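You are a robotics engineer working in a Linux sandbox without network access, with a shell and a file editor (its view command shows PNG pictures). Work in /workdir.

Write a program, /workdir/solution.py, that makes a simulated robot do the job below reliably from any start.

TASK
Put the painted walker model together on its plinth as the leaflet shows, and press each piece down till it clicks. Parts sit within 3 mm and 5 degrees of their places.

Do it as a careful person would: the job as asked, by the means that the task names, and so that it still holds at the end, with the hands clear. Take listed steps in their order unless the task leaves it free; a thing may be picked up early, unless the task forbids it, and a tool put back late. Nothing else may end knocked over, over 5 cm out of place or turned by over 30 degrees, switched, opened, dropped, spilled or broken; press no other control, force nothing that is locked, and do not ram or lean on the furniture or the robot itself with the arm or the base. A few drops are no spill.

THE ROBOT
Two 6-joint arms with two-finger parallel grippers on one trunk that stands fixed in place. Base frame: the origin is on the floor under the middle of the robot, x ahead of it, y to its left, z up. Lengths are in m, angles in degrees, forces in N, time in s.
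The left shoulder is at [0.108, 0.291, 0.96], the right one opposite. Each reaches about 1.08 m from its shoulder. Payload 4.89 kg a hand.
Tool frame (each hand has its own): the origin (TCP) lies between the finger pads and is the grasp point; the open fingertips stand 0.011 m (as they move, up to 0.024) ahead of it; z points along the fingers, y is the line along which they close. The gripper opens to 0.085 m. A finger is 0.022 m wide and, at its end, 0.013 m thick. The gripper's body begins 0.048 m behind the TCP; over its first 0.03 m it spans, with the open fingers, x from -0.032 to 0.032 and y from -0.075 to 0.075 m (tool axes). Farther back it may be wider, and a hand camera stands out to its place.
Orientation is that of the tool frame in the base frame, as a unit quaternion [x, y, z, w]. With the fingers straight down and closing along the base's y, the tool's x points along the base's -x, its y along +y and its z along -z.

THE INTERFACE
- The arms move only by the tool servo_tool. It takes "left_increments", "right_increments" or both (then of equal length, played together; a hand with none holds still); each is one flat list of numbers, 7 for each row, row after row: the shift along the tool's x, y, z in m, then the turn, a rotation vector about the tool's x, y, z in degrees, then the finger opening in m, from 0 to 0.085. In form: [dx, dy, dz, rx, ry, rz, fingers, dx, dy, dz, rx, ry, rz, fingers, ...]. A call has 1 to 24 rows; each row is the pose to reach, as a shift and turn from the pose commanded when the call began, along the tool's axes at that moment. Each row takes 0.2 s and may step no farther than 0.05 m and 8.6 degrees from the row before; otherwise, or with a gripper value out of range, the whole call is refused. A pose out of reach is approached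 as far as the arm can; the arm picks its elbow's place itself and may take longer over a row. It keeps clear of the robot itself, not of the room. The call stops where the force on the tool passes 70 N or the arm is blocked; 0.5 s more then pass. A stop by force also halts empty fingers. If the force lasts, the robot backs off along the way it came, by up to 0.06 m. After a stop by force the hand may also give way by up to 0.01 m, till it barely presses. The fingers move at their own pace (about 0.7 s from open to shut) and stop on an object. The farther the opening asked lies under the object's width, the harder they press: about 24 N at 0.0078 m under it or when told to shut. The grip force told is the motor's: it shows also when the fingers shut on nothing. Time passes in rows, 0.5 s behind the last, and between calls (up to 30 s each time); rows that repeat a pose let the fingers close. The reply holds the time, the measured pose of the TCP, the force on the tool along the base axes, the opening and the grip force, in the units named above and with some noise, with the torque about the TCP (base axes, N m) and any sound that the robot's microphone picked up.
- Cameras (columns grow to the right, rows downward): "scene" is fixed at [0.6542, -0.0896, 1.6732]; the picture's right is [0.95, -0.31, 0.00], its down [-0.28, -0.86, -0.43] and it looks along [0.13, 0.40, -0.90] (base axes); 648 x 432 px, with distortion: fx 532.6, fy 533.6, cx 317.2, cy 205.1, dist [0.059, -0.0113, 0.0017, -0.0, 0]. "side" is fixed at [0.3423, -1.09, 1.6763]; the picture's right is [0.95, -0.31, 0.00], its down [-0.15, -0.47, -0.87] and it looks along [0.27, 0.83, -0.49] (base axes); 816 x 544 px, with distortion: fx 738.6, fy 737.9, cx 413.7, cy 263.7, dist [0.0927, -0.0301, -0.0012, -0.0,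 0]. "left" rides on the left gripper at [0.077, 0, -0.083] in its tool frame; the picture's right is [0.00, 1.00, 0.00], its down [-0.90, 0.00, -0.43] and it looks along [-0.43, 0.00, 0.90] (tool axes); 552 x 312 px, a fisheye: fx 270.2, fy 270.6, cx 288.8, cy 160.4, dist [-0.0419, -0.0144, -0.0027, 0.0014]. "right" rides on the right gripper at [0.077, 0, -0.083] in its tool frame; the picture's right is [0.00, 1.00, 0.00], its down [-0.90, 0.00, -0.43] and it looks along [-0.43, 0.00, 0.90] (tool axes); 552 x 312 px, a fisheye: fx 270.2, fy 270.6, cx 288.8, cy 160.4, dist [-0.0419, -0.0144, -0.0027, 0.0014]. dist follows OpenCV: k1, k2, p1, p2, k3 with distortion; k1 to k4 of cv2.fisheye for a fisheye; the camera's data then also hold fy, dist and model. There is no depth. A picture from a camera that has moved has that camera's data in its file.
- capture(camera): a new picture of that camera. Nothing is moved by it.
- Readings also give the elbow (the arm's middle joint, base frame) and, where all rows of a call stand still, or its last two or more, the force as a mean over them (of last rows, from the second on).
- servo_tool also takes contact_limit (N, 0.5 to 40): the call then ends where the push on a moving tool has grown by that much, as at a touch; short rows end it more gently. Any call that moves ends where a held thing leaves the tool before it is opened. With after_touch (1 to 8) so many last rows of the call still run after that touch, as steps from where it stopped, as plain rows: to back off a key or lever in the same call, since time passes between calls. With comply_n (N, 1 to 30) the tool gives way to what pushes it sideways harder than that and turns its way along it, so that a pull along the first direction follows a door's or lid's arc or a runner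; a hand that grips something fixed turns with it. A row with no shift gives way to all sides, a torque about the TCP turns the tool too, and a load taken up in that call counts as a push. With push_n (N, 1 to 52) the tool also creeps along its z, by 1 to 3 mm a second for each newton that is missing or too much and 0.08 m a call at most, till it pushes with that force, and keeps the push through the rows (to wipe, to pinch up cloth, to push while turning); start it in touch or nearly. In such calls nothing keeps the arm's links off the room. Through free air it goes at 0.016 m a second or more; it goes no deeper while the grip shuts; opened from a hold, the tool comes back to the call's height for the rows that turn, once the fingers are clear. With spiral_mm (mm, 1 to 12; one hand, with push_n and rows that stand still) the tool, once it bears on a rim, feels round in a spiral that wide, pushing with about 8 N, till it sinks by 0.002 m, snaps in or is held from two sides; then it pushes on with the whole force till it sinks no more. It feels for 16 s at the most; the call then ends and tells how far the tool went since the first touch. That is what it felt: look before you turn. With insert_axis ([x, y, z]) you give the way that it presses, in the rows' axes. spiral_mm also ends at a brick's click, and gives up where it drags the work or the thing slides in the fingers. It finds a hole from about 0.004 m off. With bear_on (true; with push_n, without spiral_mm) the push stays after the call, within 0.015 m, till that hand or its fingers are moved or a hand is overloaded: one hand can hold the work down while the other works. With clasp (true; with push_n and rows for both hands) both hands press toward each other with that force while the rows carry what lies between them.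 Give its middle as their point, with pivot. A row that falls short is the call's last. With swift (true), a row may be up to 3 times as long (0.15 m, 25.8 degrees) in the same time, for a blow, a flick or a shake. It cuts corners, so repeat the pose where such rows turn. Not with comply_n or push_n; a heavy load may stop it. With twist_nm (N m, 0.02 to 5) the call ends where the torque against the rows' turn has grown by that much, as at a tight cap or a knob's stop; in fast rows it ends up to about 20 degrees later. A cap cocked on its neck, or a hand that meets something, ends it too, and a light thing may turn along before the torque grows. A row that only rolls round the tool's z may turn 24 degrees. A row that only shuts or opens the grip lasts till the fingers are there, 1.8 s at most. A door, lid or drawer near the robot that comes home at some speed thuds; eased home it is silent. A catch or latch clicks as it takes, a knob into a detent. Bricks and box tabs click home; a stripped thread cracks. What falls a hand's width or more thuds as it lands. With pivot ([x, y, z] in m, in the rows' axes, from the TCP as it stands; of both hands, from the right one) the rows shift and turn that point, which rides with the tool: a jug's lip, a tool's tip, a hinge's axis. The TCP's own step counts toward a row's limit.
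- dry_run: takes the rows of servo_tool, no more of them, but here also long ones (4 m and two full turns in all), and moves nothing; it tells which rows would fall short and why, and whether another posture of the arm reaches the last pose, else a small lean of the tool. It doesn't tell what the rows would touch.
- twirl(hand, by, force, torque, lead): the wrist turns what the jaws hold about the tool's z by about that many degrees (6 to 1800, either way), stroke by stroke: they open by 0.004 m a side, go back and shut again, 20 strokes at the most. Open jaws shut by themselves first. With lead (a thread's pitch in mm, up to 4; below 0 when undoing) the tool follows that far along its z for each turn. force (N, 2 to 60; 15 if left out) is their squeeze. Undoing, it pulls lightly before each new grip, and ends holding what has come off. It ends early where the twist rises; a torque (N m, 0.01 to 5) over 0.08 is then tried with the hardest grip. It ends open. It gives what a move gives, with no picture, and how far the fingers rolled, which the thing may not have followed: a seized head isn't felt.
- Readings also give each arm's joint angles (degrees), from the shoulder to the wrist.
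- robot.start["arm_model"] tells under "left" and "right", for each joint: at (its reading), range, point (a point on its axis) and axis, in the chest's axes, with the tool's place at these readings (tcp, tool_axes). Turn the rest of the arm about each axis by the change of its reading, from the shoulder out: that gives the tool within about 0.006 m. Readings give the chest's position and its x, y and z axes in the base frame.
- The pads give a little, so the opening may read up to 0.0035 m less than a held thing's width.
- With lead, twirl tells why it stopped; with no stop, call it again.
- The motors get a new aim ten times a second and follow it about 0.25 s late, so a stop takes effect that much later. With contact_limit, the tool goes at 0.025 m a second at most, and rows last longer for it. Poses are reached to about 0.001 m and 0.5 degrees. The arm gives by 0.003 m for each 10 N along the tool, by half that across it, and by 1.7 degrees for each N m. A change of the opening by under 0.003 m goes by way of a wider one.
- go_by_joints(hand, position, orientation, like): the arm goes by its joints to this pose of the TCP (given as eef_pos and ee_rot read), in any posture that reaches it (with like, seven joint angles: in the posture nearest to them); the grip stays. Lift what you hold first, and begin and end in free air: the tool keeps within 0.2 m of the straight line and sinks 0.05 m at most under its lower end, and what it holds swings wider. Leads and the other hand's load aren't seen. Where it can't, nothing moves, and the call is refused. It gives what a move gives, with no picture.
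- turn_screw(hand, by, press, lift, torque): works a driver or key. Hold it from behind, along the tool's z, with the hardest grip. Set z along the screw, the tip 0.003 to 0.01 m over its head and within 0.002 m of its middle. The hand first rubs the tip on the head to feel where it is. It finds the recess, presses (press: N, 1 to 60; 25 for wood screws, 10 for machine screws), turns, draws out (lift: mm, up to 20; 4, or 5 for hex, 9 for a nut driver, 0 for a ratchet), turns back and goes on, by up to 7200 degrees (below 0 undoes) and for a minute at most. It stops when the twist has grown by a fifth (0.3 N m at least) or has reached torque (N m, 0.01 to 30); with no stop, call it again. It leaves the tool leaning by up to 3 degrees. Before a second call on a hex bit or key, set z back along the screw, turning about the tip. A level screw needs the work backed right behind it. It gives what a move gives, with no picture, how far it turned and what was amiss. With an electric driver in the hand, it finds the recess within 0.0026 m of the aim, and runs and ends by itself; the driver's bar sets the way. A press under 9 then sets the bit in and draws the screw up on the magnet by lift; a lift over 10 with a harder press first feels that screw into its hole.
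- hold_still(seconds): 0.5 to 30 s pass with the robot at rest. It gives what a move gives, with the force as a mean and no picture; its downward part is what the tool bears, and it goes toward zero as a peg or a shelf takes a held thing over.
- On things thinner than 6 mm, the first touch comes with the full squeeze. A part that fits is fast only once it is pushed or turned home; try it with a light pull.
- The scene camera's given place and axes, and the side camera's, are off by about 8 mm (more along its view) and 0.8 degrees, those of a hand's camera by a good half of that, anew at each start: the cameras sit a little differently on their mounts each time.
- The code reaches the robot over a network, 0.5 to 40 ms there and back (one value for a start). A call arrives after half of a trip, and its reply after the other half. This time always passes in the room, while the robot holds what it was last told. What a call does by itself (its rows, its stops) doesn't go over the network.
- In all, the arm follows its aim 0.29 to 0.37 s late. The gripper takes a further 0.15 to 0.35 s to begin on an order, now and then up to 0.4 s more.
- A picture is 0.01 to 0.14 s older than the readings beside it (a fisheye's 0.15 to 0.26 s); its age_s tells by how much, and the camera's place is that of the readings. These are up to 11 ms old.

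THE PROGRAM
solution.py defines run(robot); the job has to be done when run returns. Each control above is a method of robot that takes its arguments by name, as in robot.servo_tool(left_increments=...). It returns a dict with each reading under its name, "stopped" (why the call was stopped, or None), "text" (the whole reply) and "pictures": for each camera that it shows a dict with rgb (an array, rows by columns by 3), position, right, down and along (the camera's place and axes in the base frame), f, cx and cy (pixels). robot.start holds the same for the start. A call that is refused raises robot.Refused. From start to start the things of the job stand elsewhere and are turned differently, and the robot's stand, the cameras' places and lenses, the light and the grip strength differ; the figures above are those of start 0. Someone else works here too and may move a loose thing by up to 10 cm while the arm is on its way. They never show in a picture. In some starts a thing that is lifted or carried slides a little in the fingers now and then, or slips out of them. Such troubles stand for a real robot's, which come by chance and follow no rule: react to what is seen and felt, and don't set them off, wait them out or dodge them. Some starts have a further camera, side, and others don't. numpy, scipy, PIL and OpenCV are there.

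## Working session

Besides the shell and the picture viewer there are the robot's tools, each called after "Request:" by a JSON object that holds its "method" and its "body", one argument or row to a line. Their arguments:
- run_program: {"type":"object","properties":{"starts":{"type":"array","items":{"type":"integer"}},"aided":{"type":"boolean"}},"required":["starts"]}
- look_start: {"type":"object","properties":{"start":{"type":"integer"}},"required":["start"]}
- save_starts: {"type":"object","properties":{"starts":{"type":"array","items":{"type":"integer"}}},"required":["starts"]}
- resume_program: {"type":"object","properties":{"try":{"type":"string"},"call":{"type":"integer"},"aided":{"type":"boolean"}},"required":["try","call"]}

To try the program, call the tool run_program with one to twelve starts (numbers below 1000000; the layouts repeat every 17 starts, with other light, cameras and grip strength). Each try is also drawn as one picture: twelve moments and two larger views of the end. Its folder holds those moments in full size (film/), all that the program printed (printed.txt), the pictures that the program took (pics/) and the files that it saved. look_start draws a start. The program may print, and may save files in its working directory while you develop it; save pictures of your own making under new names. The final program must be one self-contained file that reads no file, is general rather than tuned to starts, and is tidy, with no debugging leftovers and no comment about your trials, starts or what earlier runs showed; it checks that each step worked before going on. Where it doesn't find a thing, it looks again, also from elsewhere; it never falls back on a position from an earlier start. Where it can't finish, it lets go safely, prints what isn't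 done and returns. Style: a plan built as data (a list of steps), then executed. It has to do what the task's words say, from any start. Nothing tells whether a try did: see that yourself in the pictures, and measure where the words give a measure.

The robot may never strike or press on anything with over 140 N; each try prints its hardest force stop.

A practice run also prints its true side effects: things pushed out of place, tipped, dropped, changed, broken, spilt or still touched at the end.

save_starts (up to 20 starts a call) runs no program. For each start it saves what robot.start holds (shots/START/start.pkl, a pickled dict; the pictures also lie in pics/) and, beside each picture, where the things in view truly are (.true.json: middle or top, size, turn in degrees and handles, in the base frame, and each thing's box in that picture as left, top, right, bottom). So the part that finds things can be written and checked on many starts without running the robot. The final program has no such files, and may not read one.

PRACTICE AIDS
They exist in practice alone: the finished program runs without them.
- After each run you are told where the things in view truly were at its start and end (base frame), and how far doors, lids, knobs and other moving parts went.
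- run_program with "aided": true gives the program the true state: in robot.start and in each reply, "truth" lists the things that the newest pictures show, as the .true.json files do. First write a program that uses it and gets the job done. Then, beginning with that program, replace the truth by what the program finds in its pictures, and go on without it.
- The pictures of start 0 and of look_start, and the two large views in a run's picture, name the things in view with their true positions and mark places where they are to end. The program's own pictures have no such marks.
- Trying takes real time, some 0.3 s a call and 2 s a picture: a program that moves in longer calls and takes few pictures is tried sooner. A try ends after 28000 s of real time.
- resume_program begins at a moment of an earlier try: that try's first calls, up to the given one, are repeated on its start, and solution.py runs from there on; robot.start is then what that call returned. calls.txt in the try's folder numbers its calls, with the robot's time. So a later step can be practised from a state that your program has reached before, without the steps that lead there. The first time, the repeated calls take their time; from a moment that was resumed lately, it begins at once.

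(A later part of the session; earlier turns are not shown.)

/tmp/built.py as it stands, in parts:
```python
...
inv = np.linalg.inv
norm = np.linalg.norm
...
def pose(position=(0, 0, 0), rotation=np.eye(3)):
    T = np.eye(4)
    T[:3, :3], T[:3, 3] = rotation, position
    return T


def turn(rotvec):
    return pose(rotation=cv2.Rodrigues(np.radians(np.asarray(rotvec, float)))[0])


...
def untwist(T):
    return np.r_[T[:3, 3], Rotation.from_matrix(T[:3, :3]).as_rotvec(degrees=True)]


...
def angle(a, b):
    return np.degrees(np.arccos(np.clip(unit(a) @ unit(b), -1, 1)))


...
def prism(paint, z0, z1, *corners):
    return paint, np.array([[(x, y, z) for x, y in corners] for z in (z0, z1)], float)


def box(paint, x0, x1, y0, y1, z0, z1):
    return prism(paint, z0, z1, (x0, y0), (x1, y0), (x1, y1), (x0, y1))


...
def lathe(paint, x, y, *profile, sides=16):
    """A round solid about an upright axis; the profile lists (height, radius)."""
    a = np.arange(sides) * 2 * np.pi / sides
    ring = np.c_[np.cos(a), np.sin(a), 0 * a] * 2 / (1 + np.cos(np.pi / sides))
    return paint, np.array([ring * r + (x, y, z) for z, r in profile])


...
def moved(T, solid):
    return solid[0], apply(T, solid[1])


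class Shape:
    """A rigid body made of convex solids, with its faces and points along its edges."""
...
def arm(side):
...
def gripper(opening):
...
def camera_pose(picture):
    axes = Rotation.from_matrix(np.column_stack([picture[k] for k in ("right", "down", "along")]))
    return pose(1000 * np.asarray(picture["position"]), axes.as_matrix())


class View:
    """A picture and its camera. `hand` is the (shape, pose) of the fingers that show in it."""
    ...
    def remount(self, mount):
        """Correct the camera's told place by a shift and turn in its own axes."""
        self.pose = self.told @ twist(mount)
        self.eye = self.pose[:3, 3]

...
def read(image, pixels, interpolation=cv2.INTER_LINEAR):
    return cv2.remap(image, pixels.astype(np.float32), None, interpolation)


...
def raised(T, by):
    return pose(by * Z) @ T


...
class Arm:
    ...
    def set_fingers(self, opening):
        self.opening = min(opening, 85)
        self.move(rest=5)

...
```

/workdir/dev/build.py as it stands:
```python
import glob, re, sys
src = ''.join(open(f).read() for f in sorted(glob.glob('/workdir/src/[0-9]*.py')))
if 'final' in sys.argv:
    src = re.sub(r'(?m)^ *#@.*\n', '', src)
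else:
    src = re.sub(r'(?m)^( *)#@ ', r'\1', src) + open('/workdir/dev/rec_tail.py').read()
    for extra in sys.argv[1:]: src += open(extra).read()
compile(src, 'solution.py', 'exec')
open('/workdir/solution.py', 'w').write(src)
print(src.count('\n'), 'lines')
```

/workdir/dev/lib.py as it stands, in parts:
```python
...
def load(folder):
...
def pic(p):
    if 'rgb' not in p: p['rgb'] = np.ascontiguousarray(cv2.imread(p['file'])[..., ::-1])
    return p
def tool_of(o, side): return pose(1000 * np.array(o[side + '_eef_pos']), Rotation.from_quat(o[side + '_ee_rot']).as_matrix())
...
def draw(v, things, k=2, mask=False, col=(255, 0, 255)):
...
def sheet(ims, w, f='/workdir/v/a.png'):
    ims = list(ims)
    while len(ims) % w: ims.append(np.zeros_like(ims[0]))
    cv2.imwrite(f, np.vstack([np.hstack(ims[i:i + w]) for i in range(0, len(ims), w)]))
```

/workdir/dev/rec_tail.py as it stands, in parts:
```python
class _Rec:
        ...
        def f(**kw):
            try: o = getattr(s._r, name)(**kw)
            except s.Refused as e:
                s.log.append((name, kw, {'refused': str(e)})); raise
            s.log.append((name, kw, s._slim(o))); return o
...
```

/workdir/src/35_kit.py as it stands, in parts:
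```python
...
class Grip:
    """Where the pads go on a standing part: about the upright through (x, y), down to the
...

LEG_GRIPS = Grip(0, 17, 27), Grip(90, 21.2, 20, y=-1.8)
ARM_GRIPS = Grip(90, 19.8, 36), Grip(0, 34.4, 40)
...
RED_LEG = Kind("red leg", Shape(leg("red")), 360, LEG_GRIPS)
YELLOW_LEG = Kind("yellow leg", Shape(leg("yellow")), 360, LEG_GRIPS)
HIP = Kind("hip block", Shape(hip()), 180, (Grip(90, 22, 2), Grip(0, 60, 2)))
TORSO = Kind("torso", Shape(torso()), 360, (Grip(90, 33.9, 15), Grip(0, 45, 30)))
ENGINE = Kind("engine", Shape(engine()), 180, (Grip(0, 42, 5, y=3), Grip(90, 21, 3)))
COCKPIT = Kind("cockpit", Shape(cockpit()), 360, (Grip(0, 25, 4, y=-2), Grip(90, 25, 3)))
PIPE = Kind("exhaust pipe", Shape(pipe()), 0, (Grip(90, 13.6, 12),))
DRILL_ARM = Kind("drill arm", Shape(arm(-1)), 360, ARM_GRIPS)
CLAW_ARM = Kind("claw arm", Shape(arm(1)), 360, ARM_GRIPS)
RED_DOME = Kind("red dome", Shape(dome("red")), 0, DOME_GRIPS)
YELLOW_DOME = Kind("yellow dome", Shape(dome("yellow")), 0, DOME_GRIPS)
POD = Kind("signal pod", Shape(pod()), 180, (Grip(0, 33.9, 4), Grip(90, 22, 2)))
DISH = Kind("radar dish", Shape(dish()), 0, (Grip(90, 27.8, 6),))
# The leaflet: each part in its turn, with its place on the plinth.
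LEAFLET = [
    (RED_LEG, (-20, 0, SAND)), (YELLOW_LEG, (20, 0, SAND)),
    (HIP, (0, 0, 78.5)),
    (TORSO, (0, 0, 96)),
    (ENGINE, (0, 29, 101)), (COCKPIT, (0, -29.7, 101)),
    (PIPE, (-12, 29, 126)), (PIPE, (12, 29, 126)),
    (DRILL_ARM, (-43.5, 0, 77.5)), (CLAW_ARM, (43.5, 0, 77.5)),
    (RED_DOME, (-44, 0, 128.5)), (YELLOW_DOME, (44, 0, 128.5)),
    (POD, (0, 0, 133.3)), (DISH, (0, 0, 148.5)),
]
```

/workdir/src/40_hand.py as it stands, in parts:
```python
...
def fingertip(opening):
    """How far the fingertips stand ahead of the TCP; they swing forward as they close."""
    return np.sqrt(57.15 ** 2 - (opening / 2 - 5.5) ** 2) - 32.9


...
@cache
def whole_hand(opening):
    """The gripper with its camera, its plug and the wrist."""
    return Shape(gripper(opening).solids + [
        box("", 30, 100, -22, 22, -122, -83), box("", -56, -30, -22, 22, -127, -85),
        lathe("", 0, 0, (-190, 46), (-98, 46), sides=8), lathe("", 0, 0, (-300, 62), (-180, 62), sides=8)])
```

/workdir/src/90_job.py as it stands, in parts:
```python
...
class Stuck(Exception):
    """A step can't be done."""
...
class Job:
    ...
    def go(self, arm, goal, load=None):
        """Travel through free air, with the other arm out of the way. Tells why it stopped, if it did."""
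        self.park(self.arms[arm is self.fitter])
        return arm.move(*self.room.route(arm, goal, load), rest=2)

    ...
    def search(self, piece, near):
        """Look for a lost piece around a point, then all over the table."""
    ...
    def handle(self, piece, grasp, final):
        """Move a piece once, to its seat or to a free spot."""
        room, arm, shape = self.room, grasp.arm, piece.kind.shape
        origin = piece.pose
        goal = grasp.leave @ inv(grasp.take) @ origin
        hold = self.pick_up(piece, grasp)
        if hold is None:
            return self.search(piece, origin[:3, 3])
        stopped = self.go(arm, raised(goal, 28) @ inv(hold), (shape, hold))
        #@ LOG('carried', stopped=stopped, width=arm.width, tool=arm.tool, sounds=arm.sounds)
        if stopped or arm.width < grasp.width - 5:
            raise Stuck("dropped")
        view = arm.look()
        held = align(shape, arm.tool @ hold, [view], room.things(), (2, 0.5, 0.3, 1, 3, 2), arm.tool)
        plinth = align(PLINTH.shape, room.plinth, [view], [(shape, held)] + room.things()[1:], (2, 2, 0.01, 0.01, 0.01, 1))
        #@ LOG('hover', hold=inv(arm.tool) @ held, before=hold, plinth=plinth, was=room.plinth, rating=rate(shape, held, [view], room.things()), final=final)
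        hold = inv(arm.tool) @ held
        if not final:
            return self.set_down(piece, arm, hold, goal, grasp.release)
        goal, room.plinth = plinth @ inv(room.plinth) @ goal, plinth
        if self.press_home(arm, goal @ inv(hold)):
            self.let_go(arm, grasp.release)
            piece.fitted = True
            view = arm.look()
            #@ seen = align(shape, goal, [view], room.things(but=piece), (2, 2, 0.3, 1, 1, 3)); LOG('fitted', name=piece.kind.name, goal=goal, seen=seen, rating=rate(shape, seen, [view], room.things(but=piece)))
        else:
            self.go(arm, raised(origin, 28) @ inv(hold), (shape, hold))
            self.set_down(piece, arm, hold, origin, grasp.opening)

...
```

```bash
cd /workdir/dev; cat > ev.py <<'E'
from lib import *
def rel(A,B):
    t=untwist(inv(A)@B);return '['+' '.join('%.1f'%v for v in t[:3])+' |'+' '.join('%.1f'%v for v in t[3:])+']'
def f3(v): return '('+' '.join('%.1f'%x for x in v)+')'
def show(folder,only=None,lo=0,hi=1e9):
    E=pickle.load(open(folder+'/events.pkl','rb'));P=np.eye(4)
    for w,i,d in E:
        if w=='calibrated':P=d['plinth']
        if w=='hover' and d['final']:P=d['plinth']
        R=pose(rotation=P[:3,:3])
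        inP=lambda T,U:f3(P[:3,:3].T@(T-U)[:3,3])
        if w=='plinth': s='%.2f rough %s'%(d['rating'],rel(d['pose'],d['rough']))
        elif w=='calibrated': s='%s %s %s %s'%(d['side'],d['correction'],d['plinth'][:3,3],d['balance'])
        elif w=='found': s='%s %.2f %s'%(d['name'],d['rating'],['%.2f@%.0f'%(r,norm((T-d['pose'])[:3,3])) for r,T in d['rivals']])
        elif w=='pregrasp': s='%s %s r %.2f/%.2f cost %.1f open %.0f lean %.0f'%(d['name'],rel(d['was'],d['pose']),d['rating'],d['expected'],d['cost'],d['opening'],angle(d['take'][:3,2],-Z))
        elif w=='closed': s='w %.1f/%.1f %s F%s'%(d['width'],d['expected'],rel(d['take'],d['tool']),f3(d['force']))
        elif w=='inhand': s=rel(inv(d['planned']),inv(d['hold']))
        elif w=='hover': s='hold %s plinth %s r %.2f'%(rel(inv(d['before']),inv(d['hold'])),rel(d['was'],d['plinth']),d['rating'])
        elif w=='above': s='%s nudge %s'%(inP(d['tool'],d['leave']),d['nudge'])
        elif w in('touch','press'): s='%s F%s w%.1f %s'%(inP(d['tool'],d['leave']),f3(P[:3,:3].T@d['force']),d['width'],d['sounds'])
        elif w=='fitted': s='%s %s r %.2f'%(d['name'],rel(d['goal'],d['seen']),d['rating'])
        else: s=' '.join('%s=%s'%(k,f3(v) if getattr(v,'shape',0)==(3,) else f3(v[:3,3]) if getattr(v,'shape',0)==(4,4) else '%.2f'%v if isinstance(v,float) else v) for k,v in d.items() if k!='cpu')
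        if (not only or w in only) and lo<=i<=hi: print(i,w,s)
if __name__=='__main__':
    a=sys.argv;show('/workdir/runs/'+a[1],a[2].split(',') if len(a)>2 and a[2] else None,*map(int,a[3:]))
E
python3 ev.py 010_start2 "" 0 125
```

```text
3 plinth 0.65 rough [2.3 12.7 12.0 |-0.0 -0.0 -0.5]
31 calibrated left [-0.46  4.56 10.34 -0.33 -0.22 -0.02 -4.86] [711.99 275.12 740.93] [1.01 0.97 1.02]
35 looked n=2
37 looked n=1
37 looked n=0
37 found red dome 0.78 ['0.78@0', '0.47@567', '0.41@556', '0.41@559']
37 found engine 0.72 ['0.72@0', '0.40@237', '0.34@219', '0.34@208']
37 found yellow dome 0.66 ['0.66@0', '0.43@103', '0.34@116', '0.08@247']
37 found torso 0.64 ['0.64@0', '0.52@0', '0.21@14', '0.16@6']
37 found hip block 0.55 ['0.55@0', '0.27@1', '0.26@320', '0.26@461']
37 found drill arm 0.55 ['0.55@0', '0.33@159', '0.22@159', '0.21@0']
37 found claw arm 0.53 ['0.53@0', '0.33@159', '0.26@158', '0.22@2']
37 found cockpit 0.50 ['0.50@0', '0.36@1', '0.26@121', '0.19@241']
37 found signal pod 0.50 ['0.50@0', '0.21@215', '0.19@216', '0.18@265']
37 found radar dish 0.49 ['0.49@0', '0.30@438', '0.29@281', '0.28@579']
37 found yellow leg 0.48 ['0.48@0', '0.28@4', '0.26@0', '0.24@0']
37 found exhaust pipe 0.47 ['0.47@0', '0.44@297', '0.11@293', '0.09@170']
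37 found red leg 0.45 ['0.45@0', '0.29@452', '0.22@566', '0.21@594']
37 found exhaust pipe 0.44 ['0.47@297', '0.44@0', '0.11@251', '0.09@466']
39 pregrasp red leg [0.1 0.0 0.0 |-0.0 -0.0 -0.7] r 0.48/0.45 cost 0.8 open 35 lean 0
42 closed w 18.0/17.0 [-0.7 0.5 -0.3 |-0.1 -0.2 0.1] F(0.0 0.2 0.0)
43 inhand [-0.7 -0.2 -0.3 |-0.3 -0.3 0.0]
44 carried stopped=None width=18.00 tool=(714.2 294.0 841.3) sounds=
45 hover hold [-0.2 -0.0 0.1 |0.0 0.0 -0.4] plinth [-0.1 -0.3 -0.0 |-0.0 0.0 0.0] r 0.38
49 above (0.4 -0.2 9.0) nudge (0, 0)
50 touch (-0.1 -0.7 1.0) F(0.4 0.9 1.2) w18.0 heard: snap
52 released tool=(711.9 295.1 814.5) force=(0.1 -0.1 -0.8)
55 fitted red leg [0.4 -0.7 0.1 |-0.3 -0.2 0.5] r 0.55
58 pregrasp yellow leg [-0.7 0.1 0.0 |-0.0 -0.0 0.2] r 0.51/0.48 cost 4.6 open 35 lean 0
60 closed w 18.1/17.0 [-0.5 -0.6 0.0 |0.3 -0.4 0.1] F(-0.5 -0.4 0.4)
61 inhand [-0.3 -0.2 0.0 |-0.1 -0.5 0.7]
63 carried stopped=None width=18.10 tool=(712.7 255.2 840.4) sounds=heard: snap
64 hover hold [-0.2 -0.0 0.1 |-0.0 0.1 0.3] plinth [0.1 -0.9 0.0 |0.0 -0.0 0.3] r 0.35
66 above (0.4 0.1 8.4) nudge (0, 0)
67 touch (0.2 0.5 7.9) F(0.7 -0.4 0.6) w18.1 
69 above (-0.2 0.0 8.7) nudge (0, 0)
70 touch (0.1 0.4 7.8) F(-1.3 1.5 1.5) w18.1 
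72 above (-0.1 -0.9 9.3) nudge (1.2, 0)
73 touch (-0.7 -1.7 7.9) F(0.8 0.2 0.4) w18.1 
77 above (-0.1 1.3 8.7) nudge (-1.2, 0)
78 touch (-0.5 1.5 7.7) F(-0.2 -0.2 1.0) w18.1 
82 above (-1.8 -0.2 8.4) nudge (0, 1.2)
83 touch (-1.4 0.6 7.9) F(0.4 -0.8 1.2) w18.1 
85 above (1.0 0.0 8.9) nudge (0, -1.2)
86 touch (1.3 0.2 7.5) F(0.9 0.6 1.1) w18.1 
88 above (-1.0 -1.2 9.4) nudge (1.2, 1.2)
89 touch (-1.1 -1.1 7.7) F(0.3 0.1 1.1) w18.1 
93 above (1.1 1.1 8.6) nudge (-1.2, -1.2)
94 touch (1.0 1.1 7.9) F(0.9 -0.9 0.4) w18.1 
95 above (1.2 -1.2 9.2) nudge (1.2, -1.2)
96 touch (1.0 -1.0 8.3) F(1.2 0.7 1.1) w18.1 
100 above (-1.2 2.1 9.0) nudge (-1.2, 1.2)
101 touch (-1.2 2.1 7.9) F(-0.7 0.2 -0.4) w18.1 
105 setdown tool=(876.3 67.6 792.3) leave=(876.5 67.2 792.0) force=(0.7 0.5 0.3)
107 released tool=(876.9 67.2 792.1) force=(0.0 0.3 -0.1)
111 pregrasp yellow leg [-0.5 -0.2 0.0 |-0.0 0.0 -0.5] r 0.51/0.48 cost 4.6 open 35 lean 0
113 closed w 17.9/17.0 [-0.6 -0.8 0.2 |-0.2 0.1 -0.1] F(0.3 0.0 0.3)
114 inhand [-0.3 -0.3 0.2 |-0.3 0.0 1.1]
116 carried stopped=None width=17.90 tool=(713.2 254.5 839.6) sounds=
117 hover hold [-1.2 0.1 0.0 |0.1 1.3 -0.6] plinth [0.1 -0.1 0.0 |-0.0 -0.0 -0.0] r 0.38
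119 above (0.0 0.1 9.0) nudge (0, 0)
120 touch (-0.8 -0.2 8.1) F(0.4 -0.2 1.5) w17.9 
121 above (0.2 -0.1 8.6) nudge (0, 0)
122 touch (0.1 0.0 8.1) F(0.1 0.5 0.5) w17.9 
123 above (0.2 -1.5 9.1) nudge (1.2, 0)
124 touch (0.4 -0.7 8.5) F(0.2 -0.4 1.7) w17.9 
```

```bash
cd /workdir/dev; python3 ev.py 010_start0 touch,press,hover,fitted,setdown,pregrasp,inhand | cut -c1-120 | head -40; for s in 11 13; do python3 ev.py 010_start$s touch,press,hover,fitted,inhand | cut -c1-120| head -22; done
```

```text
40 pregrasp red leg [0.0 0.0 0.0 |-0.0 0.0 -0.0] r 0.48/0.47 cost 0.5 open 35 lean 0
43 inhand [0.3 -0.1 -0.2 |0.0 -0.4 0.7]
46 hover hold [-0.2 -0.0 0.1 |0.0 0.2 -0.6] plinth [-0.1 0.3 0.0 |0.0 -0.0 -0.0] r 0.48
48 touch (0.1 0.2 1.0) F(0.1 0.5 -0.2) w17.8 heard: snap
53 fitted red leg [0.3 -0.0 0.1 |-0.4 0.0 1.2] r 0.54
55 pregrasp yellow leg [0.0 -0.2 0.0 |-0.0 0.0 0.7] r 0.55/0.51 cost 2.5 open 35 lean 0
59 inhand [-0.3 -0.1 0.4 |0.3 0.1 -0.3]
61 hover hold [-0.1 0.1 0.1 |0.1 -0.3 -0.0] plinth [0.2 -0.3 0.0 |0.0 0.0 0.0] r 0.38
63 touch (0.2 0.2 8.7) F(0.3 -0.0 -0.4) w18.0 
66 touch (-0.3 0.1 8.5) F(-0.0 -0.9 1.1) w18.0 
68 touch (0.2 -1.1 8.8) F(0.3 0.4 1.0) w18.0 
70 touch (-0.1 1.0 8.9) F(1.2 -0.3 0.7) w18.0 
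75 touch (-1.3 0.8 8.4) F(-0.0 -0.5 0.1) w18.0 
77 touch (1.0 -0.8 8.5) F(0.6 -0.6 1.1) w18.0 
79 touch (-1.4 -1.3 8.7) F(0.3 -0.4 1.6) w18.0 
82 touch (1.4 1.7 8.5) F(0.1 -0.6 1.4) w18.0 
84 touch (1.3 -1.3 8.7) F(0.6 0.5 1.4) w18.0 
87 touch (-0.8 1.0 8.5) F(0.6 -0.7 0.9) w18.0 
90 setdown tool=(693.0 45.5 792.3) leave=(693.6 45.6 791.7) force=(-0.1 -0.4 -0.9)
96 pregrasp yellow leg [-0.6 1.1 0.0 |-0.0 0.0 0.1] r 0.55/0.51 cost 2.5 open 35 lean 0
100 inhand [0.6 -0.1 0.3 |0.2 -0.1 0.2]
102 hover hold [-0.3 0.0 0.1 |-0.1 0.1 0.9] plinth [-0.1 -0.5 0.0 |0.0 0.0 -0.1] r 0.33
105 touch (0.6 -0.2 8.2) F(0.7 -0.6 0.5) w17.9 
109 touch (0.3 0.1 8.3) F(1.0 -0.3 0.6) w17.9 
114 touch (-0.4 -0.9 8.2) F(-0.6 -0.6 -0.7) w17.9 
119 touch (0.1 0.6 8.1) F(0.0 0.4 1.3) w17.9 
121 touch (-1.5 -0.1 8.5) F(0.8 -0.5 1.5) w17.9 
126 touch (0.4 0.7 8.3) F(0.1 1.1 -0.2) w17.9 
128 touch (-1.3 -0.8 8.5) F(0.2 0.9 1.2) w17.9 
133 touch (1.4 1.3 8.0) F(0.5 -0.1 1.2) w17.9 
138 touch (2.1 -0.3 8.2) F(0.6 0.4 0.5) w17.9 
143 touch (-0.3 1.1 8.2) F(-0.0 -0.7 1.1) w17.9 
147 setdown tool=(693.1 45.0 789.7) leave=(693.2 45.0 791.8) force=(0.5 0.4 -0.2)
153 pregrasp yellow leg [-0.2 -0.4 0.0 |-0.0 -0.0 -2.0] r 0.02/0.51 cost 2.5 open 35 lean 0
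45 inhand [0.7 -0.3 -0.1 |-0.4 0.1 -0.2]
47 hover hold [-0.2 0.0 0.2 |-0.0 0.2 -0.2] plinth [-0.3 0.4 0.0 |-0.0 -0.0 0.2] r 0.44
49 touch (0.2 0.3 1.0) F(-0.2 0.2 0.7) w18.1 heard: snap
54 fitted red leg [0.2 0.0 0.1 |-0.1 -0.3 0.3] r 0.53
60 inhand [-0.4 -0.1 -0.4 |0.1 -0.1 0.6]
62 hover hold [-0.1 0.0 0.1 |-0.0 0.0 0.4] plinth [-0.3 0.1 0.0 |-0.0 -0.0 -0.2] r 0.42
67 touch (0.3 0.4 7.6) F(0.8 0.6 0.7) w18.1 
72 touch (-0.0 -0.1 7.6) F(-0.1 0.5 0.6) w18.1 
74 touch (0.3 -1.2 7.7) F(0.0 -0.6 0.7) w18.1 
79 touch (0.7 0.6 7.4) F(0.1 -0.6 1.5) w18.1 
81 touch (-1.2 0.4 7.7) F(0.6 -0.4 0.8) w18.1 
83 touch (1.2 0.1 7.9) F(0.1 0.1 0.1) w18.1 
85 touch (-0.9 -1.2 7.4) F(0.4 -0.2 1.6) w18.1 
89 touch (1.5 1.2 7.4) F(-0.2 -0.2 0.9) w18.1 
91 touch (1.6 -1.3 7.8) F(0.3 0.8 0.1) w18.1 
93 touch (-1.3 1.1 7.7) F(-0.4 -0.5 1.6) w18.1 
105 inhand [0.0 -0.3 -0.8 |-0.6 -0.4 -0.0]
107 hover hold [-0.1 0.0 0.1 |-0.3 -0.2 -0.1] plinth [0.1 -0.3 0.0 |-0.0 -0.0 -0.1] r 0.37
110 touch (-0.1 0.4 6.6) F(0.1 -0.7 1.3) w18.1 
115 touch (-0.3 0.2 6.4) F(-0.2 -0.6 -0.4) w18.1 
119 touch (0.3 -0.2 6.5) F(0.3 -0.9 2.0) w18.1 
124 touch (0.6 0.8 6.7) F(0.5 -0.6 2.0) w18.1 
45 inhand [-0.2 -0.3 -0.3 |-0.2 -0.2 -0.3]
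48 hover hold [0.2 -0.0 0.0 |-0.1 -0.5 -0.1] plinth [-0.8 0.3 -0.0 |-0.0 0.0 -0.1] r 0.50
61 inhand [0.6 -0.3 0.1 |-0.1 -0.0 -0.4]
63 hover hold [-0.2 0.0 0.2 |-0.0 0.2 0.0] plinth [-0.1 0.6 0.0 |-0.0 -0.0 0.1] r 0.42
68 touch (-0.3 0.3 1.1) F(-0.1 0.2 0.3) w18.1 heard: snap
73 fitted red leg [0.3 0.4 0.1 |-0.3 -0.5 0.4] r 0.52
80 inhand [0.3 -0.3 0.2 |-0.1 0.4 -0.4]
83 hover hold [-0.1 -0.0 -0.0 |0.0 0.0 0.4] plinth [0.1 -0.8 0.0 |0.0 0.0 -0.1] r 0.41
86 touch (-0.7 0.4 8.5) F(1.2 -0.2 1.4) w18.0 
90 touch (-0.0 -0.1 8.6) F(2.5 0.0 2.1) w18.0 
94 touch (-0.0 1.1 8.6) F(0.6 -1.5 0.9) w18.0 
99 touch (0.3 -1.1 8.3) F(1.0 -0.6 1.7) w18.0 
104 touch (1.7 -0.9 8.3) F(-1.2 -0.9 2.0) w18.0 
109 touch (-1.8 -0.3 8.6) F(-0.6 -1.2 0.5) w18.0 
111 touch (1.2 1.0 8.7) F(0.3 0.6 0.5) w18.0 
113 touch (-1.7 -0.6 8.3) F(0.7 1.0 0.7) w18.0 
115 touch (-1.7 0.9 8.5) F(1.5 -0.6 1.9) w18.0 
120 touch (1.2 -1.4 8.3) F(0.1 -0.4 0.8) w18.0 
134 inhand [-0.2 -0.2 -0.4 |0.1 0.1 0.1]
137 hover hold [-0.3 -0.0 0.0 |0.0 0.3 0.3] plinth [-0.2 0.1 0.0 |0.0 -0.0 -0.0] r 0.35
142 touch (-0.2 0.7 7.5) F(-0.1 -0.6 0.1) w18.2 
147 touch (-0.2 -0.4 7.8) F(0.3 -0.1 1.5) w18.2 
```

```bash
cd /workdir/dev; ls ../runs/010_start2/pics | grep png | tr '\n' ' '; ls ../runs/010_start2/film; python3 - <<'E'
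import cv2,numpy as np,glob
fs=sorted(glob.glob('/workdir/runs/010_start2/pics/*_left.png'))
fs=[f for f in fs if int(f.split('/')[-1][:3]) in (43,45,55,64)]
ims=[cv2.resize(cv2.imread(f),None,fx=1.6,fy=1.6,interpolation=cv2.INTER_CUBIC) for f in fs]
cv2.imwrite('/workdir/v/a.png',np.vstack([np.hstack(ims[:2]),np.hstack(ims[2:])]))
E
```

```text
000_left.png 000_right.png 000_scene.png 000_side.png 004_left.png 007_left.png 009_left.png 012_left.png 014_left.png 018_left.png 021_left.png 023_left.png 027_left.png 029_left.png 032_left.png 034_left.png 037_left.png 039_left.png 042_left.png 044_left.png 047_left.png 049_left.png 054_left.png 057_left.png 068_left.png 072_left.png 075_left.png 079_left.png 132_left.png 136_left.png 139_left.png 190_left.png 193_left.png 197_left.png 00_0s.png
01_22s.png
02_47s.png
03_98s.png
04_125s.png
05_157s.png
06_174s.png
07_206s.png
08_242s.png
09_283s.png
10_332s.png
11_378s.pngTraceback (most recent call last):
  File "<stdin>", line 5, in <module>
    return _nx.concatenate(arrs, 1, dtype=dtype, casting=casting)
           ~~~~~~~~~~~~~~~^^^^^^^^^^^^^^^^^^^^^^^^^^^^^^^^^^^^^^^
ValueError: need at least one array to concatenate
```

View /workdir/v/a.png

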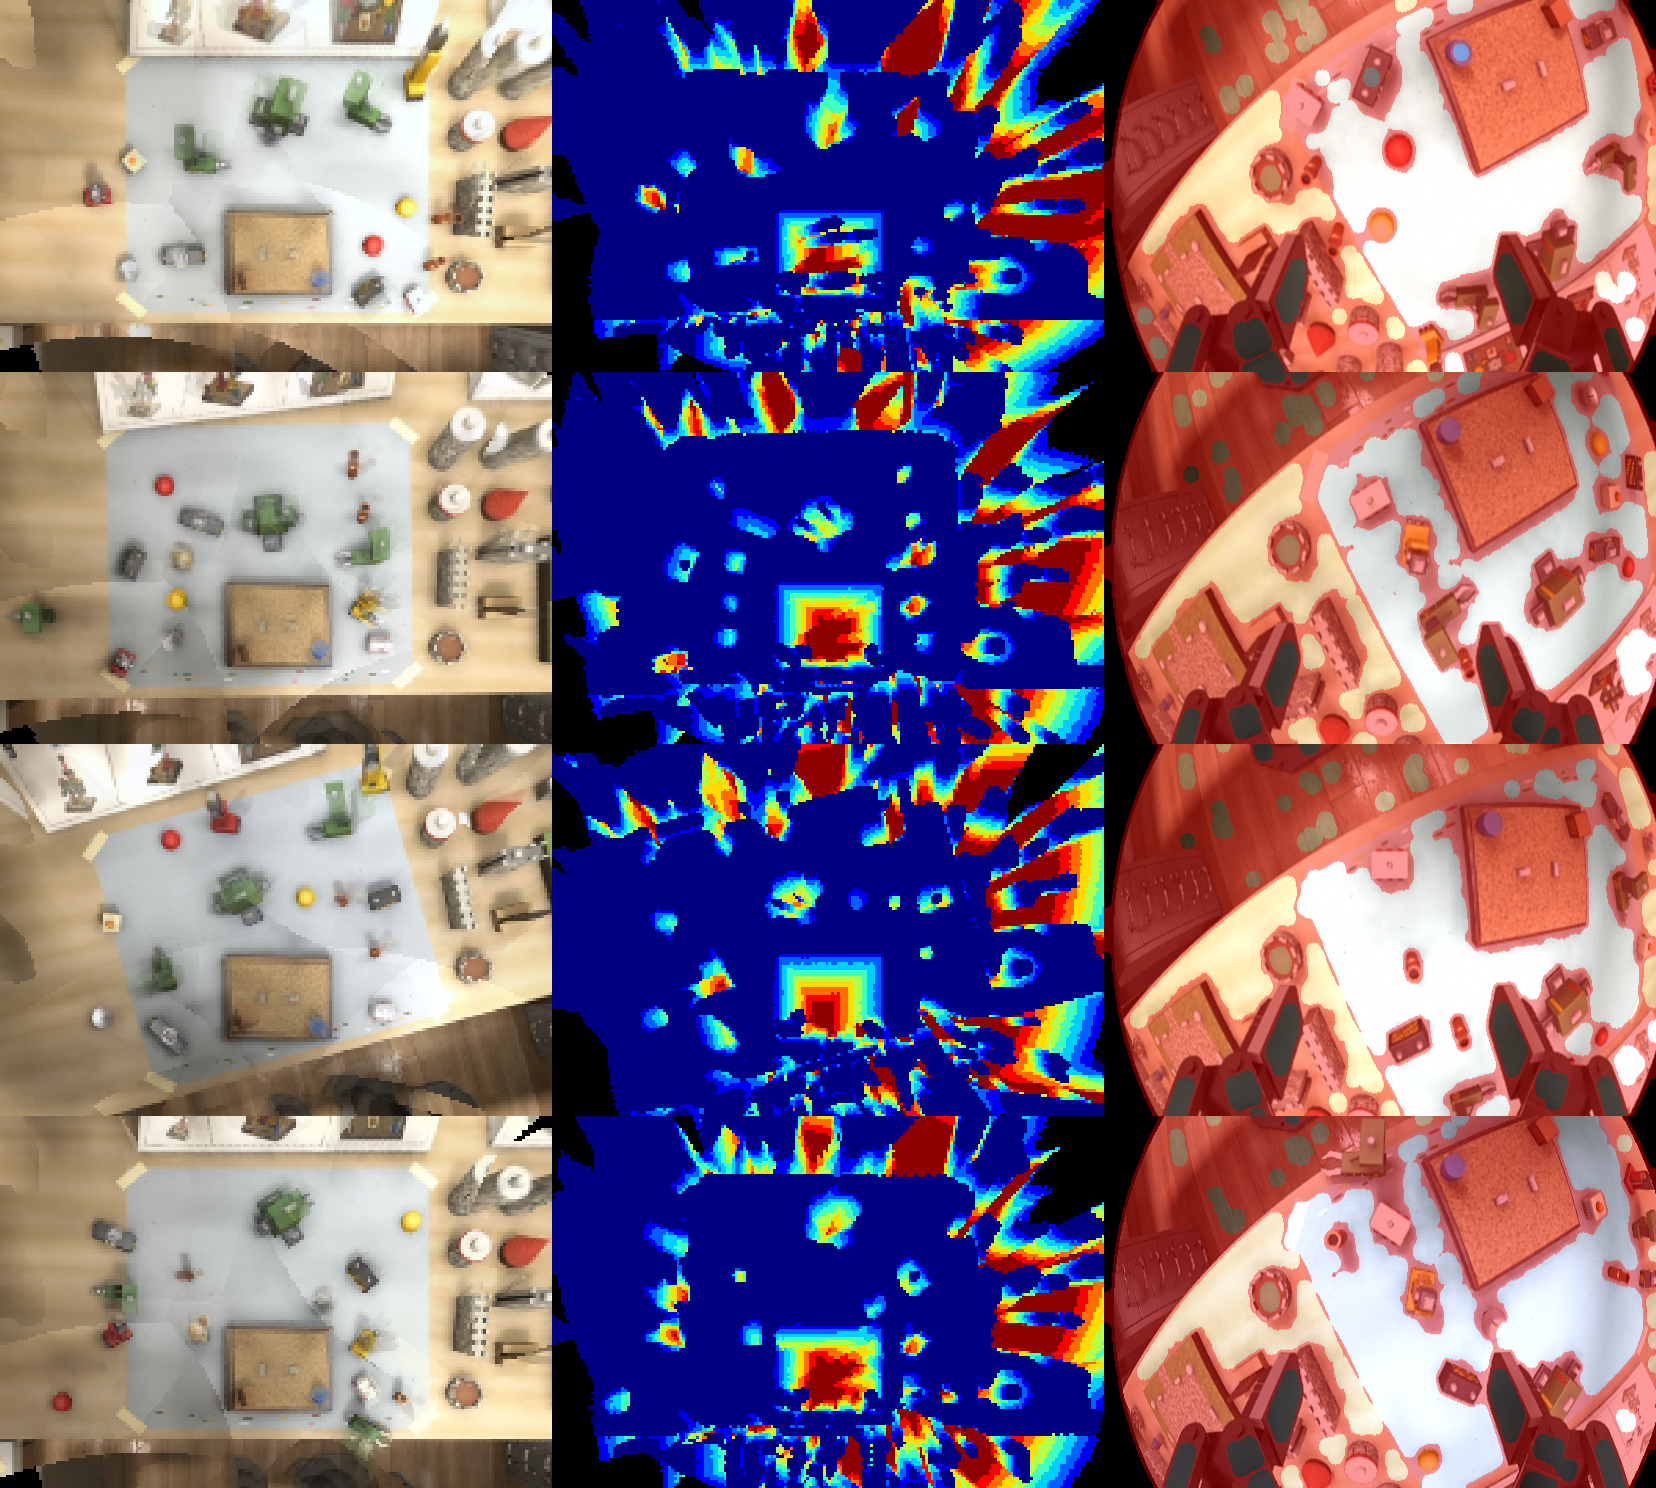

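```bash
cd /workdir/dev; head -12 ../runs/010_start2/calls.txt | tr '\n' ';'; cat >> lib.py <<'E'
def views_of(folder):
    """{log index: View} for the hand pictures of a job run, with its calibration"""
    log = load(folder); E = pickle.load(open(folder + '/events.pkl', 'rb')); V = {}; last = log[0][2]
    cal = {d['side']: d for w, i, d in E if w == 'calibrated'}
    for i, (name, kw, o) in enumerate(log):
        if name == 'capture' and kw['camera'] in ('left', 'right'):
            cam = kw['camera']; V[i] = (o['pictures'][cam], cam, last)
        elif name != 'capture' and 'text' in o: last = o
    def get(i):
        p, cam, last = V[max(k for k in V if k <= i)]; pic(p)
        M = inv(tool_of(log[0][2], cam)) @ camera_pose(log[0][2]['pictures'][cam])
        tool = pose(tool_of(last, cam)[:3, 3], (camera_pose(p) @ inv(M))[:3, :3])
        v = View(p, tool @ M, (gripper(int(np.clip(1000 * last[cam + '_grip_width'], 0, 85))), tool), cal[cam]['balance'] if cam in cal else 1)
        if cam in cal: v.remount(cal[cam]['correction'])
        v.tool = tool
        return v
    return log, E, get
E
cat > /tmp/a.py <<'E'
import sys; sys.path.insert(0,'/workdir/dev')
from lib import *
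log,E,get=views_of('/workdir/runs/010_start2')
print([(i,l[0][:3]) for i,l in enumerate(log[:12])],len(log))
ims=[]
for w,i,d in E:
    if w in('inhand','hover','fitted') and len(ims)<4 and i>44: ims.append(draw(get(i),[],1.6,mask=len(ims)==2))
sheet(ims,2)
E
python3 /tmp/a.py
```

```text
1 6.2 s servo_tool;2 10.3 s servo_tool;3 10.3 s capture;4 13.7 s servo_tool;5 13.8 s capture;6 17.9 s servo_tool;7 17.9 s capture;8 21.6 s servo_tool;9 21.7 s capture;10 25.4 s servo_tool;11 25.4 s capture;12 30.6 s servo_tool;[(0, 'sta'), (1, 'ser'), (2, 'ser'), (3, 'cap'), (4, 'ser'), (5, 'cap'), (6, 'ser'), (7, 'cap'), (8, 'ser'), (9, 'cap'), (10, 'ser'), (11, 'cap')] 207
```

View /workdir/v/a.png

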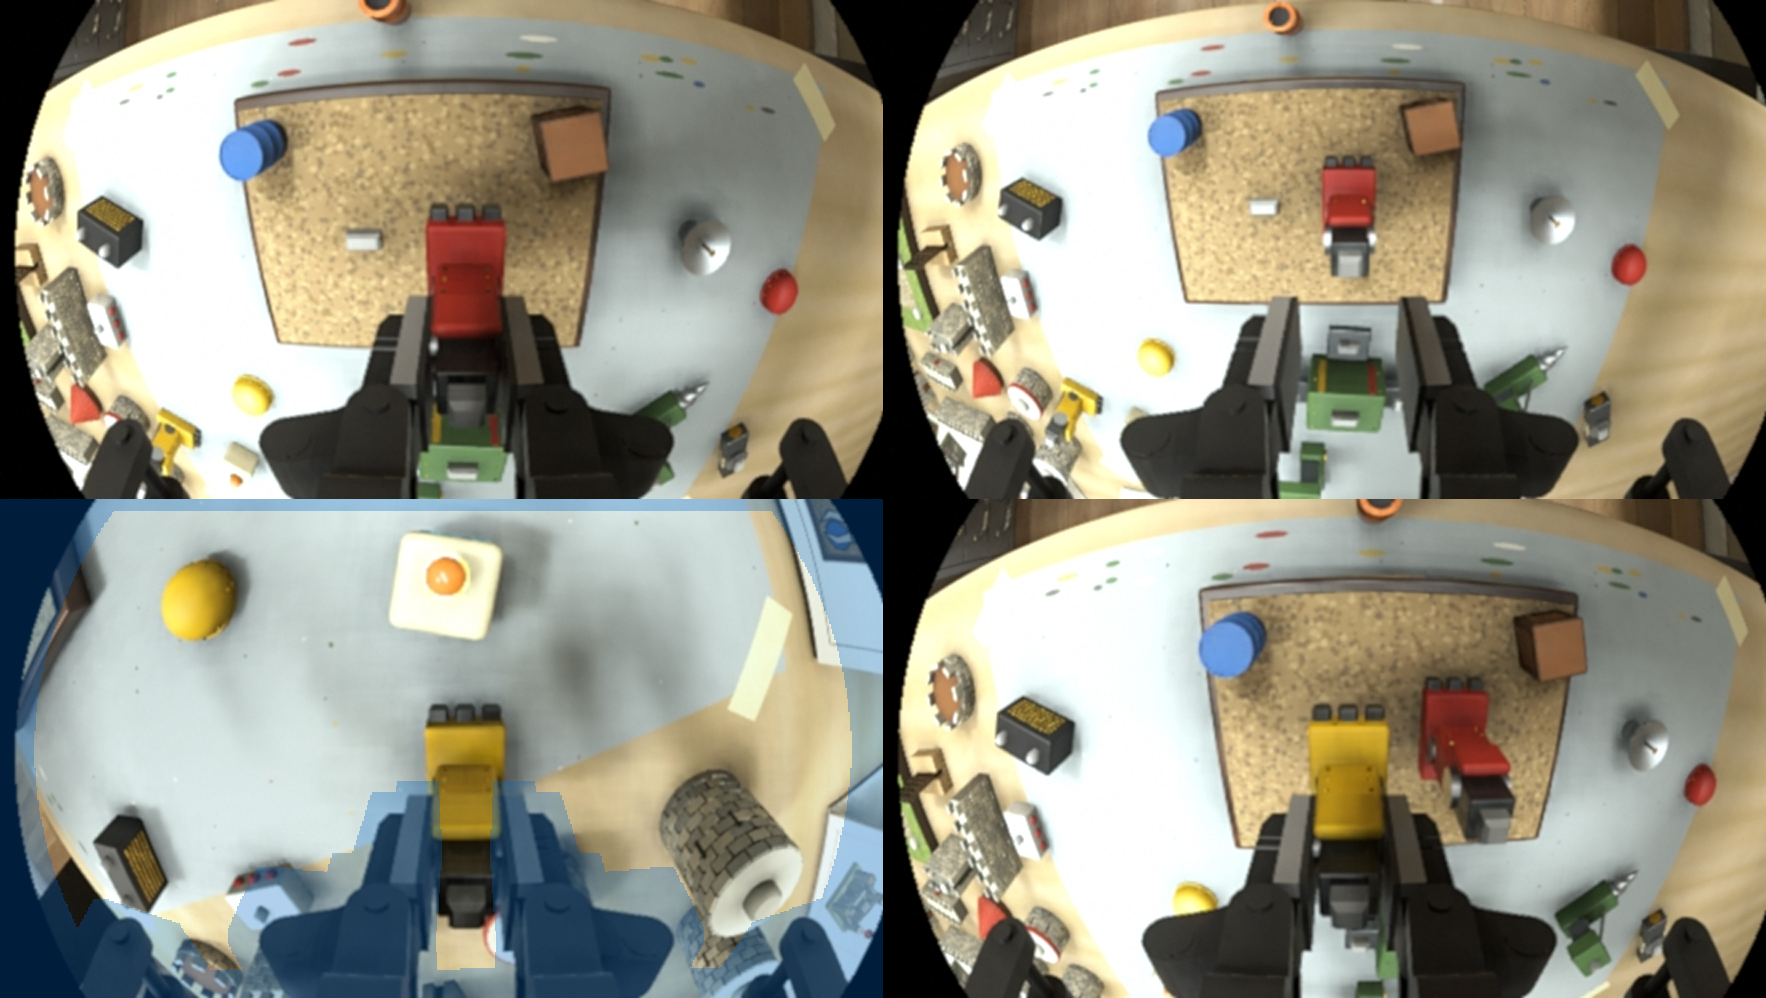

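```bash
cd /workdir/dev; cat > /tmp/a.py <<'E'
import sys; sys.path.insert(0,'/workdir/dev')
from lib import *
for st in (0,2,11,13):
    log,E,get=views_of(f'/workdir/runs/010_start{st}')
    side=[d for w,i,d in E if w=='calibrated'][0]['side'];P=[d for w,i,d in E if w=='calibrated'][0]['plinth']
    r=lambda w0:np.array([np.r_[P[:3,:3].T@log[i][2][side+'_contact_force'],100*P[:3,:3].T@log[i][2][side+'_wrist_torque']] for w,i,d in E if w==w0][1:]).mean(0)
    print(st,r('touch'),r('above'))
log,E,get=views_of(f'/workdir/runs/010_start0')
for i in range(143,149): o=log[i][2];print(i,o['left_eef_pos'],o['left_grip_width'],o['stopped'],[l for l in o['text'].splitlines() if l.split(':')[0] not in o])
E
python3 /tmp/a.py
```

```text
0 [ 0.36 -0.16  0.8  -0.28  4.56 -0.4 ] [ 0.19 -0.11 -0.14 -0.27  0.96  0.35]
2 [ 0.27 -0.03  0.85  0.36  2.97  1.33] [ 0.1  -0.08 -0.33 -1.   -0.9  -0.53]
11 [ 0.17 -0.04  0.87  0.18  3.97  0.27] [-0.17  0.02 -0.45 -0.34  0.43 -0.3 ]
13 [ 0.31 -0.18  0.85  0.42  3.44  0.23] [-0.19  0.14 -0.14  0.45  0.54  0.17]
143 [0.7172, 0.2049, 0.8212] 0.0179 stopped in row 6 (left hand): the force on the tool changed by as much as was asked; the commanded pose now lies on the row's line, as far along as the tool got []
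144 [0.7139, 0.1837, 0.8792] 0.0 stopped in row 9 (left hand): the held thing left the tool; the commanded pose is now the measured one []
145 [0.7009, 0.0905, 0.824] 0.0 None []
146 [0.6934, 0.0446, 0.7954] 0.0 None []
147 [0.6931, 0.045, 0.7897] 0.0 None []
148 [0.6943, 0.0456, 0.7896] 0.0 None []
```

```bash
cd /workdir; python3 - <<'E'
s=open('src/40_hand.py').read()
s=s[:s.index('@cache\ndef whole_hand')]
s+='''@cache
def whole_hand(opening):
    """All that can touch things: the gripper, the sloping backs of its fingers, camera, plug and wrist."""
    inner, tip = opening / 2, fingertip(opening)
    outline = prism("", -13, 13, (tip - 6, inner + 7), (tip - 6, inner + 13), (tip - 28, inner + 33),
                    (tip - 58, inner + 33), (tip - 58, inner + 7))
    back = "", outline[1][..., ::-1]
    return Shape(gripper(opening).solids + [
        back, moved(turn(180 * Z), back), box("", 30, 100, -22, 22, -122, -83), box("", -56, -30, -22, 22, -127, -85),
        lathe("", 0, 0, (-190, 46), (-98, 46), sides=8), lathe("", 0, 0, (-300, 62), (-180, 62), sides=8)])
'''
open('src/40_hand.py','w').write(s)
s=open('src/35_kit.py').read()
s=s[:s.index('LEAFLET = [')]+'''LEAFLET = [
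    (RED_LEG, (-20, 0, 22.2)), (YELLOW_LEG, (20, 0, 22.2)),
    (HIP, (0, 0, 79.5)),
    (TORSO, (0, 0, 97)),
    (ENGINE, (0, 29, 102)), (COCKPIT, (0, -29.7, 102)),
    (PIPE, (-12, 29, 127)), (PIPE, (12, 29, 127)),
    (DRILL_ARM, (-43.5, 0, 78.5)), (CLAW_ARM, (43.5, 0, 78.5)),
    (RED_DOME, (-44, 0, 129.5)), (YELLOW_DOME, (44, 0, 129.5)),
    (POD, (0, 0, 134.3)), (DISH, (0, 0, 149.5)),
]
'''
s=s.replace('Grip(0, 17, 27)','Grip(0, 18, 27)')
open('src/35_kit.py','w').write(s)
s=open('src/90_job.py').read()
s=s.replace('''        if stopped or arm.width < grasp.width - 5:
            raise Stuck("dropped")
''','''        if stopped or arm.width < grasp.width - 5:
            arm.set_fingers(50)
            return self.search(piece, arm.tool[:3, 3])
''')
s=s.replace('''        else:
            self.go(arm, raised(origin, 28)''','''        else:
            raise Stuck("no click " + piece.kind.name)
            self.go(arm, raised(origin, 28)''')
open('src/90_job.py','w').write(s)
E
cd dev; OMP_NUM_THREADS=1 OPENBLAS_NUM_THREADS=1 timeout 550 python3 t_plan.py 0 1 2 7 11 13; python3 build.py
```

```text
0 rele:0 yele:5w21 hibl:5 toto:1 enen:2 coco:4 expi:1 expi:2 drar:2 clar:1 redo:0 yedo:3 sipo:4 radi:0 7s
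1 rele:1 yele:8Lw21 hibl:1 toto:1 enen:1 coco:4 expi:1 expi:2 drar:2 clar[l24 c2 r120]:1 redo:6L yedo:7 sipo:8L radi:0 11s
2 rele:0 yele:8w21 hibl:1 toto:1 enen:5 coco:5 expi:6 expi:3 drar:1 clar:1 redo:0 yedo:0 sipo:7 radi:0 9s
7 rele:0 yele[r55 c13 r6]:3w21 hibl:1 toto[l24 c2 r44]:0 enen:6 coco:4 expi:5 expi:11L drar:1 clar[l24 c3 r12]:1 redo:1 yedo:6L sipo:9 radi:0 11s
11 rele:2 yele:3w21 hibl:2 toto:1 enen:1 coco:3 expi:1 expi:6L drar:3 clar:1 redo:0 yedo:0 sipo:7 radi:0 7s
13 rele[r24 c4 r33]:1 yele:4w21 hibl:7L toto:1 enen:6 coco[r35 c7 r11]:3 expi:1 expi:2 drar:1 clar:1 redo:1 yedo:0 sipo:4 radi:0 10s
1374 lines
```

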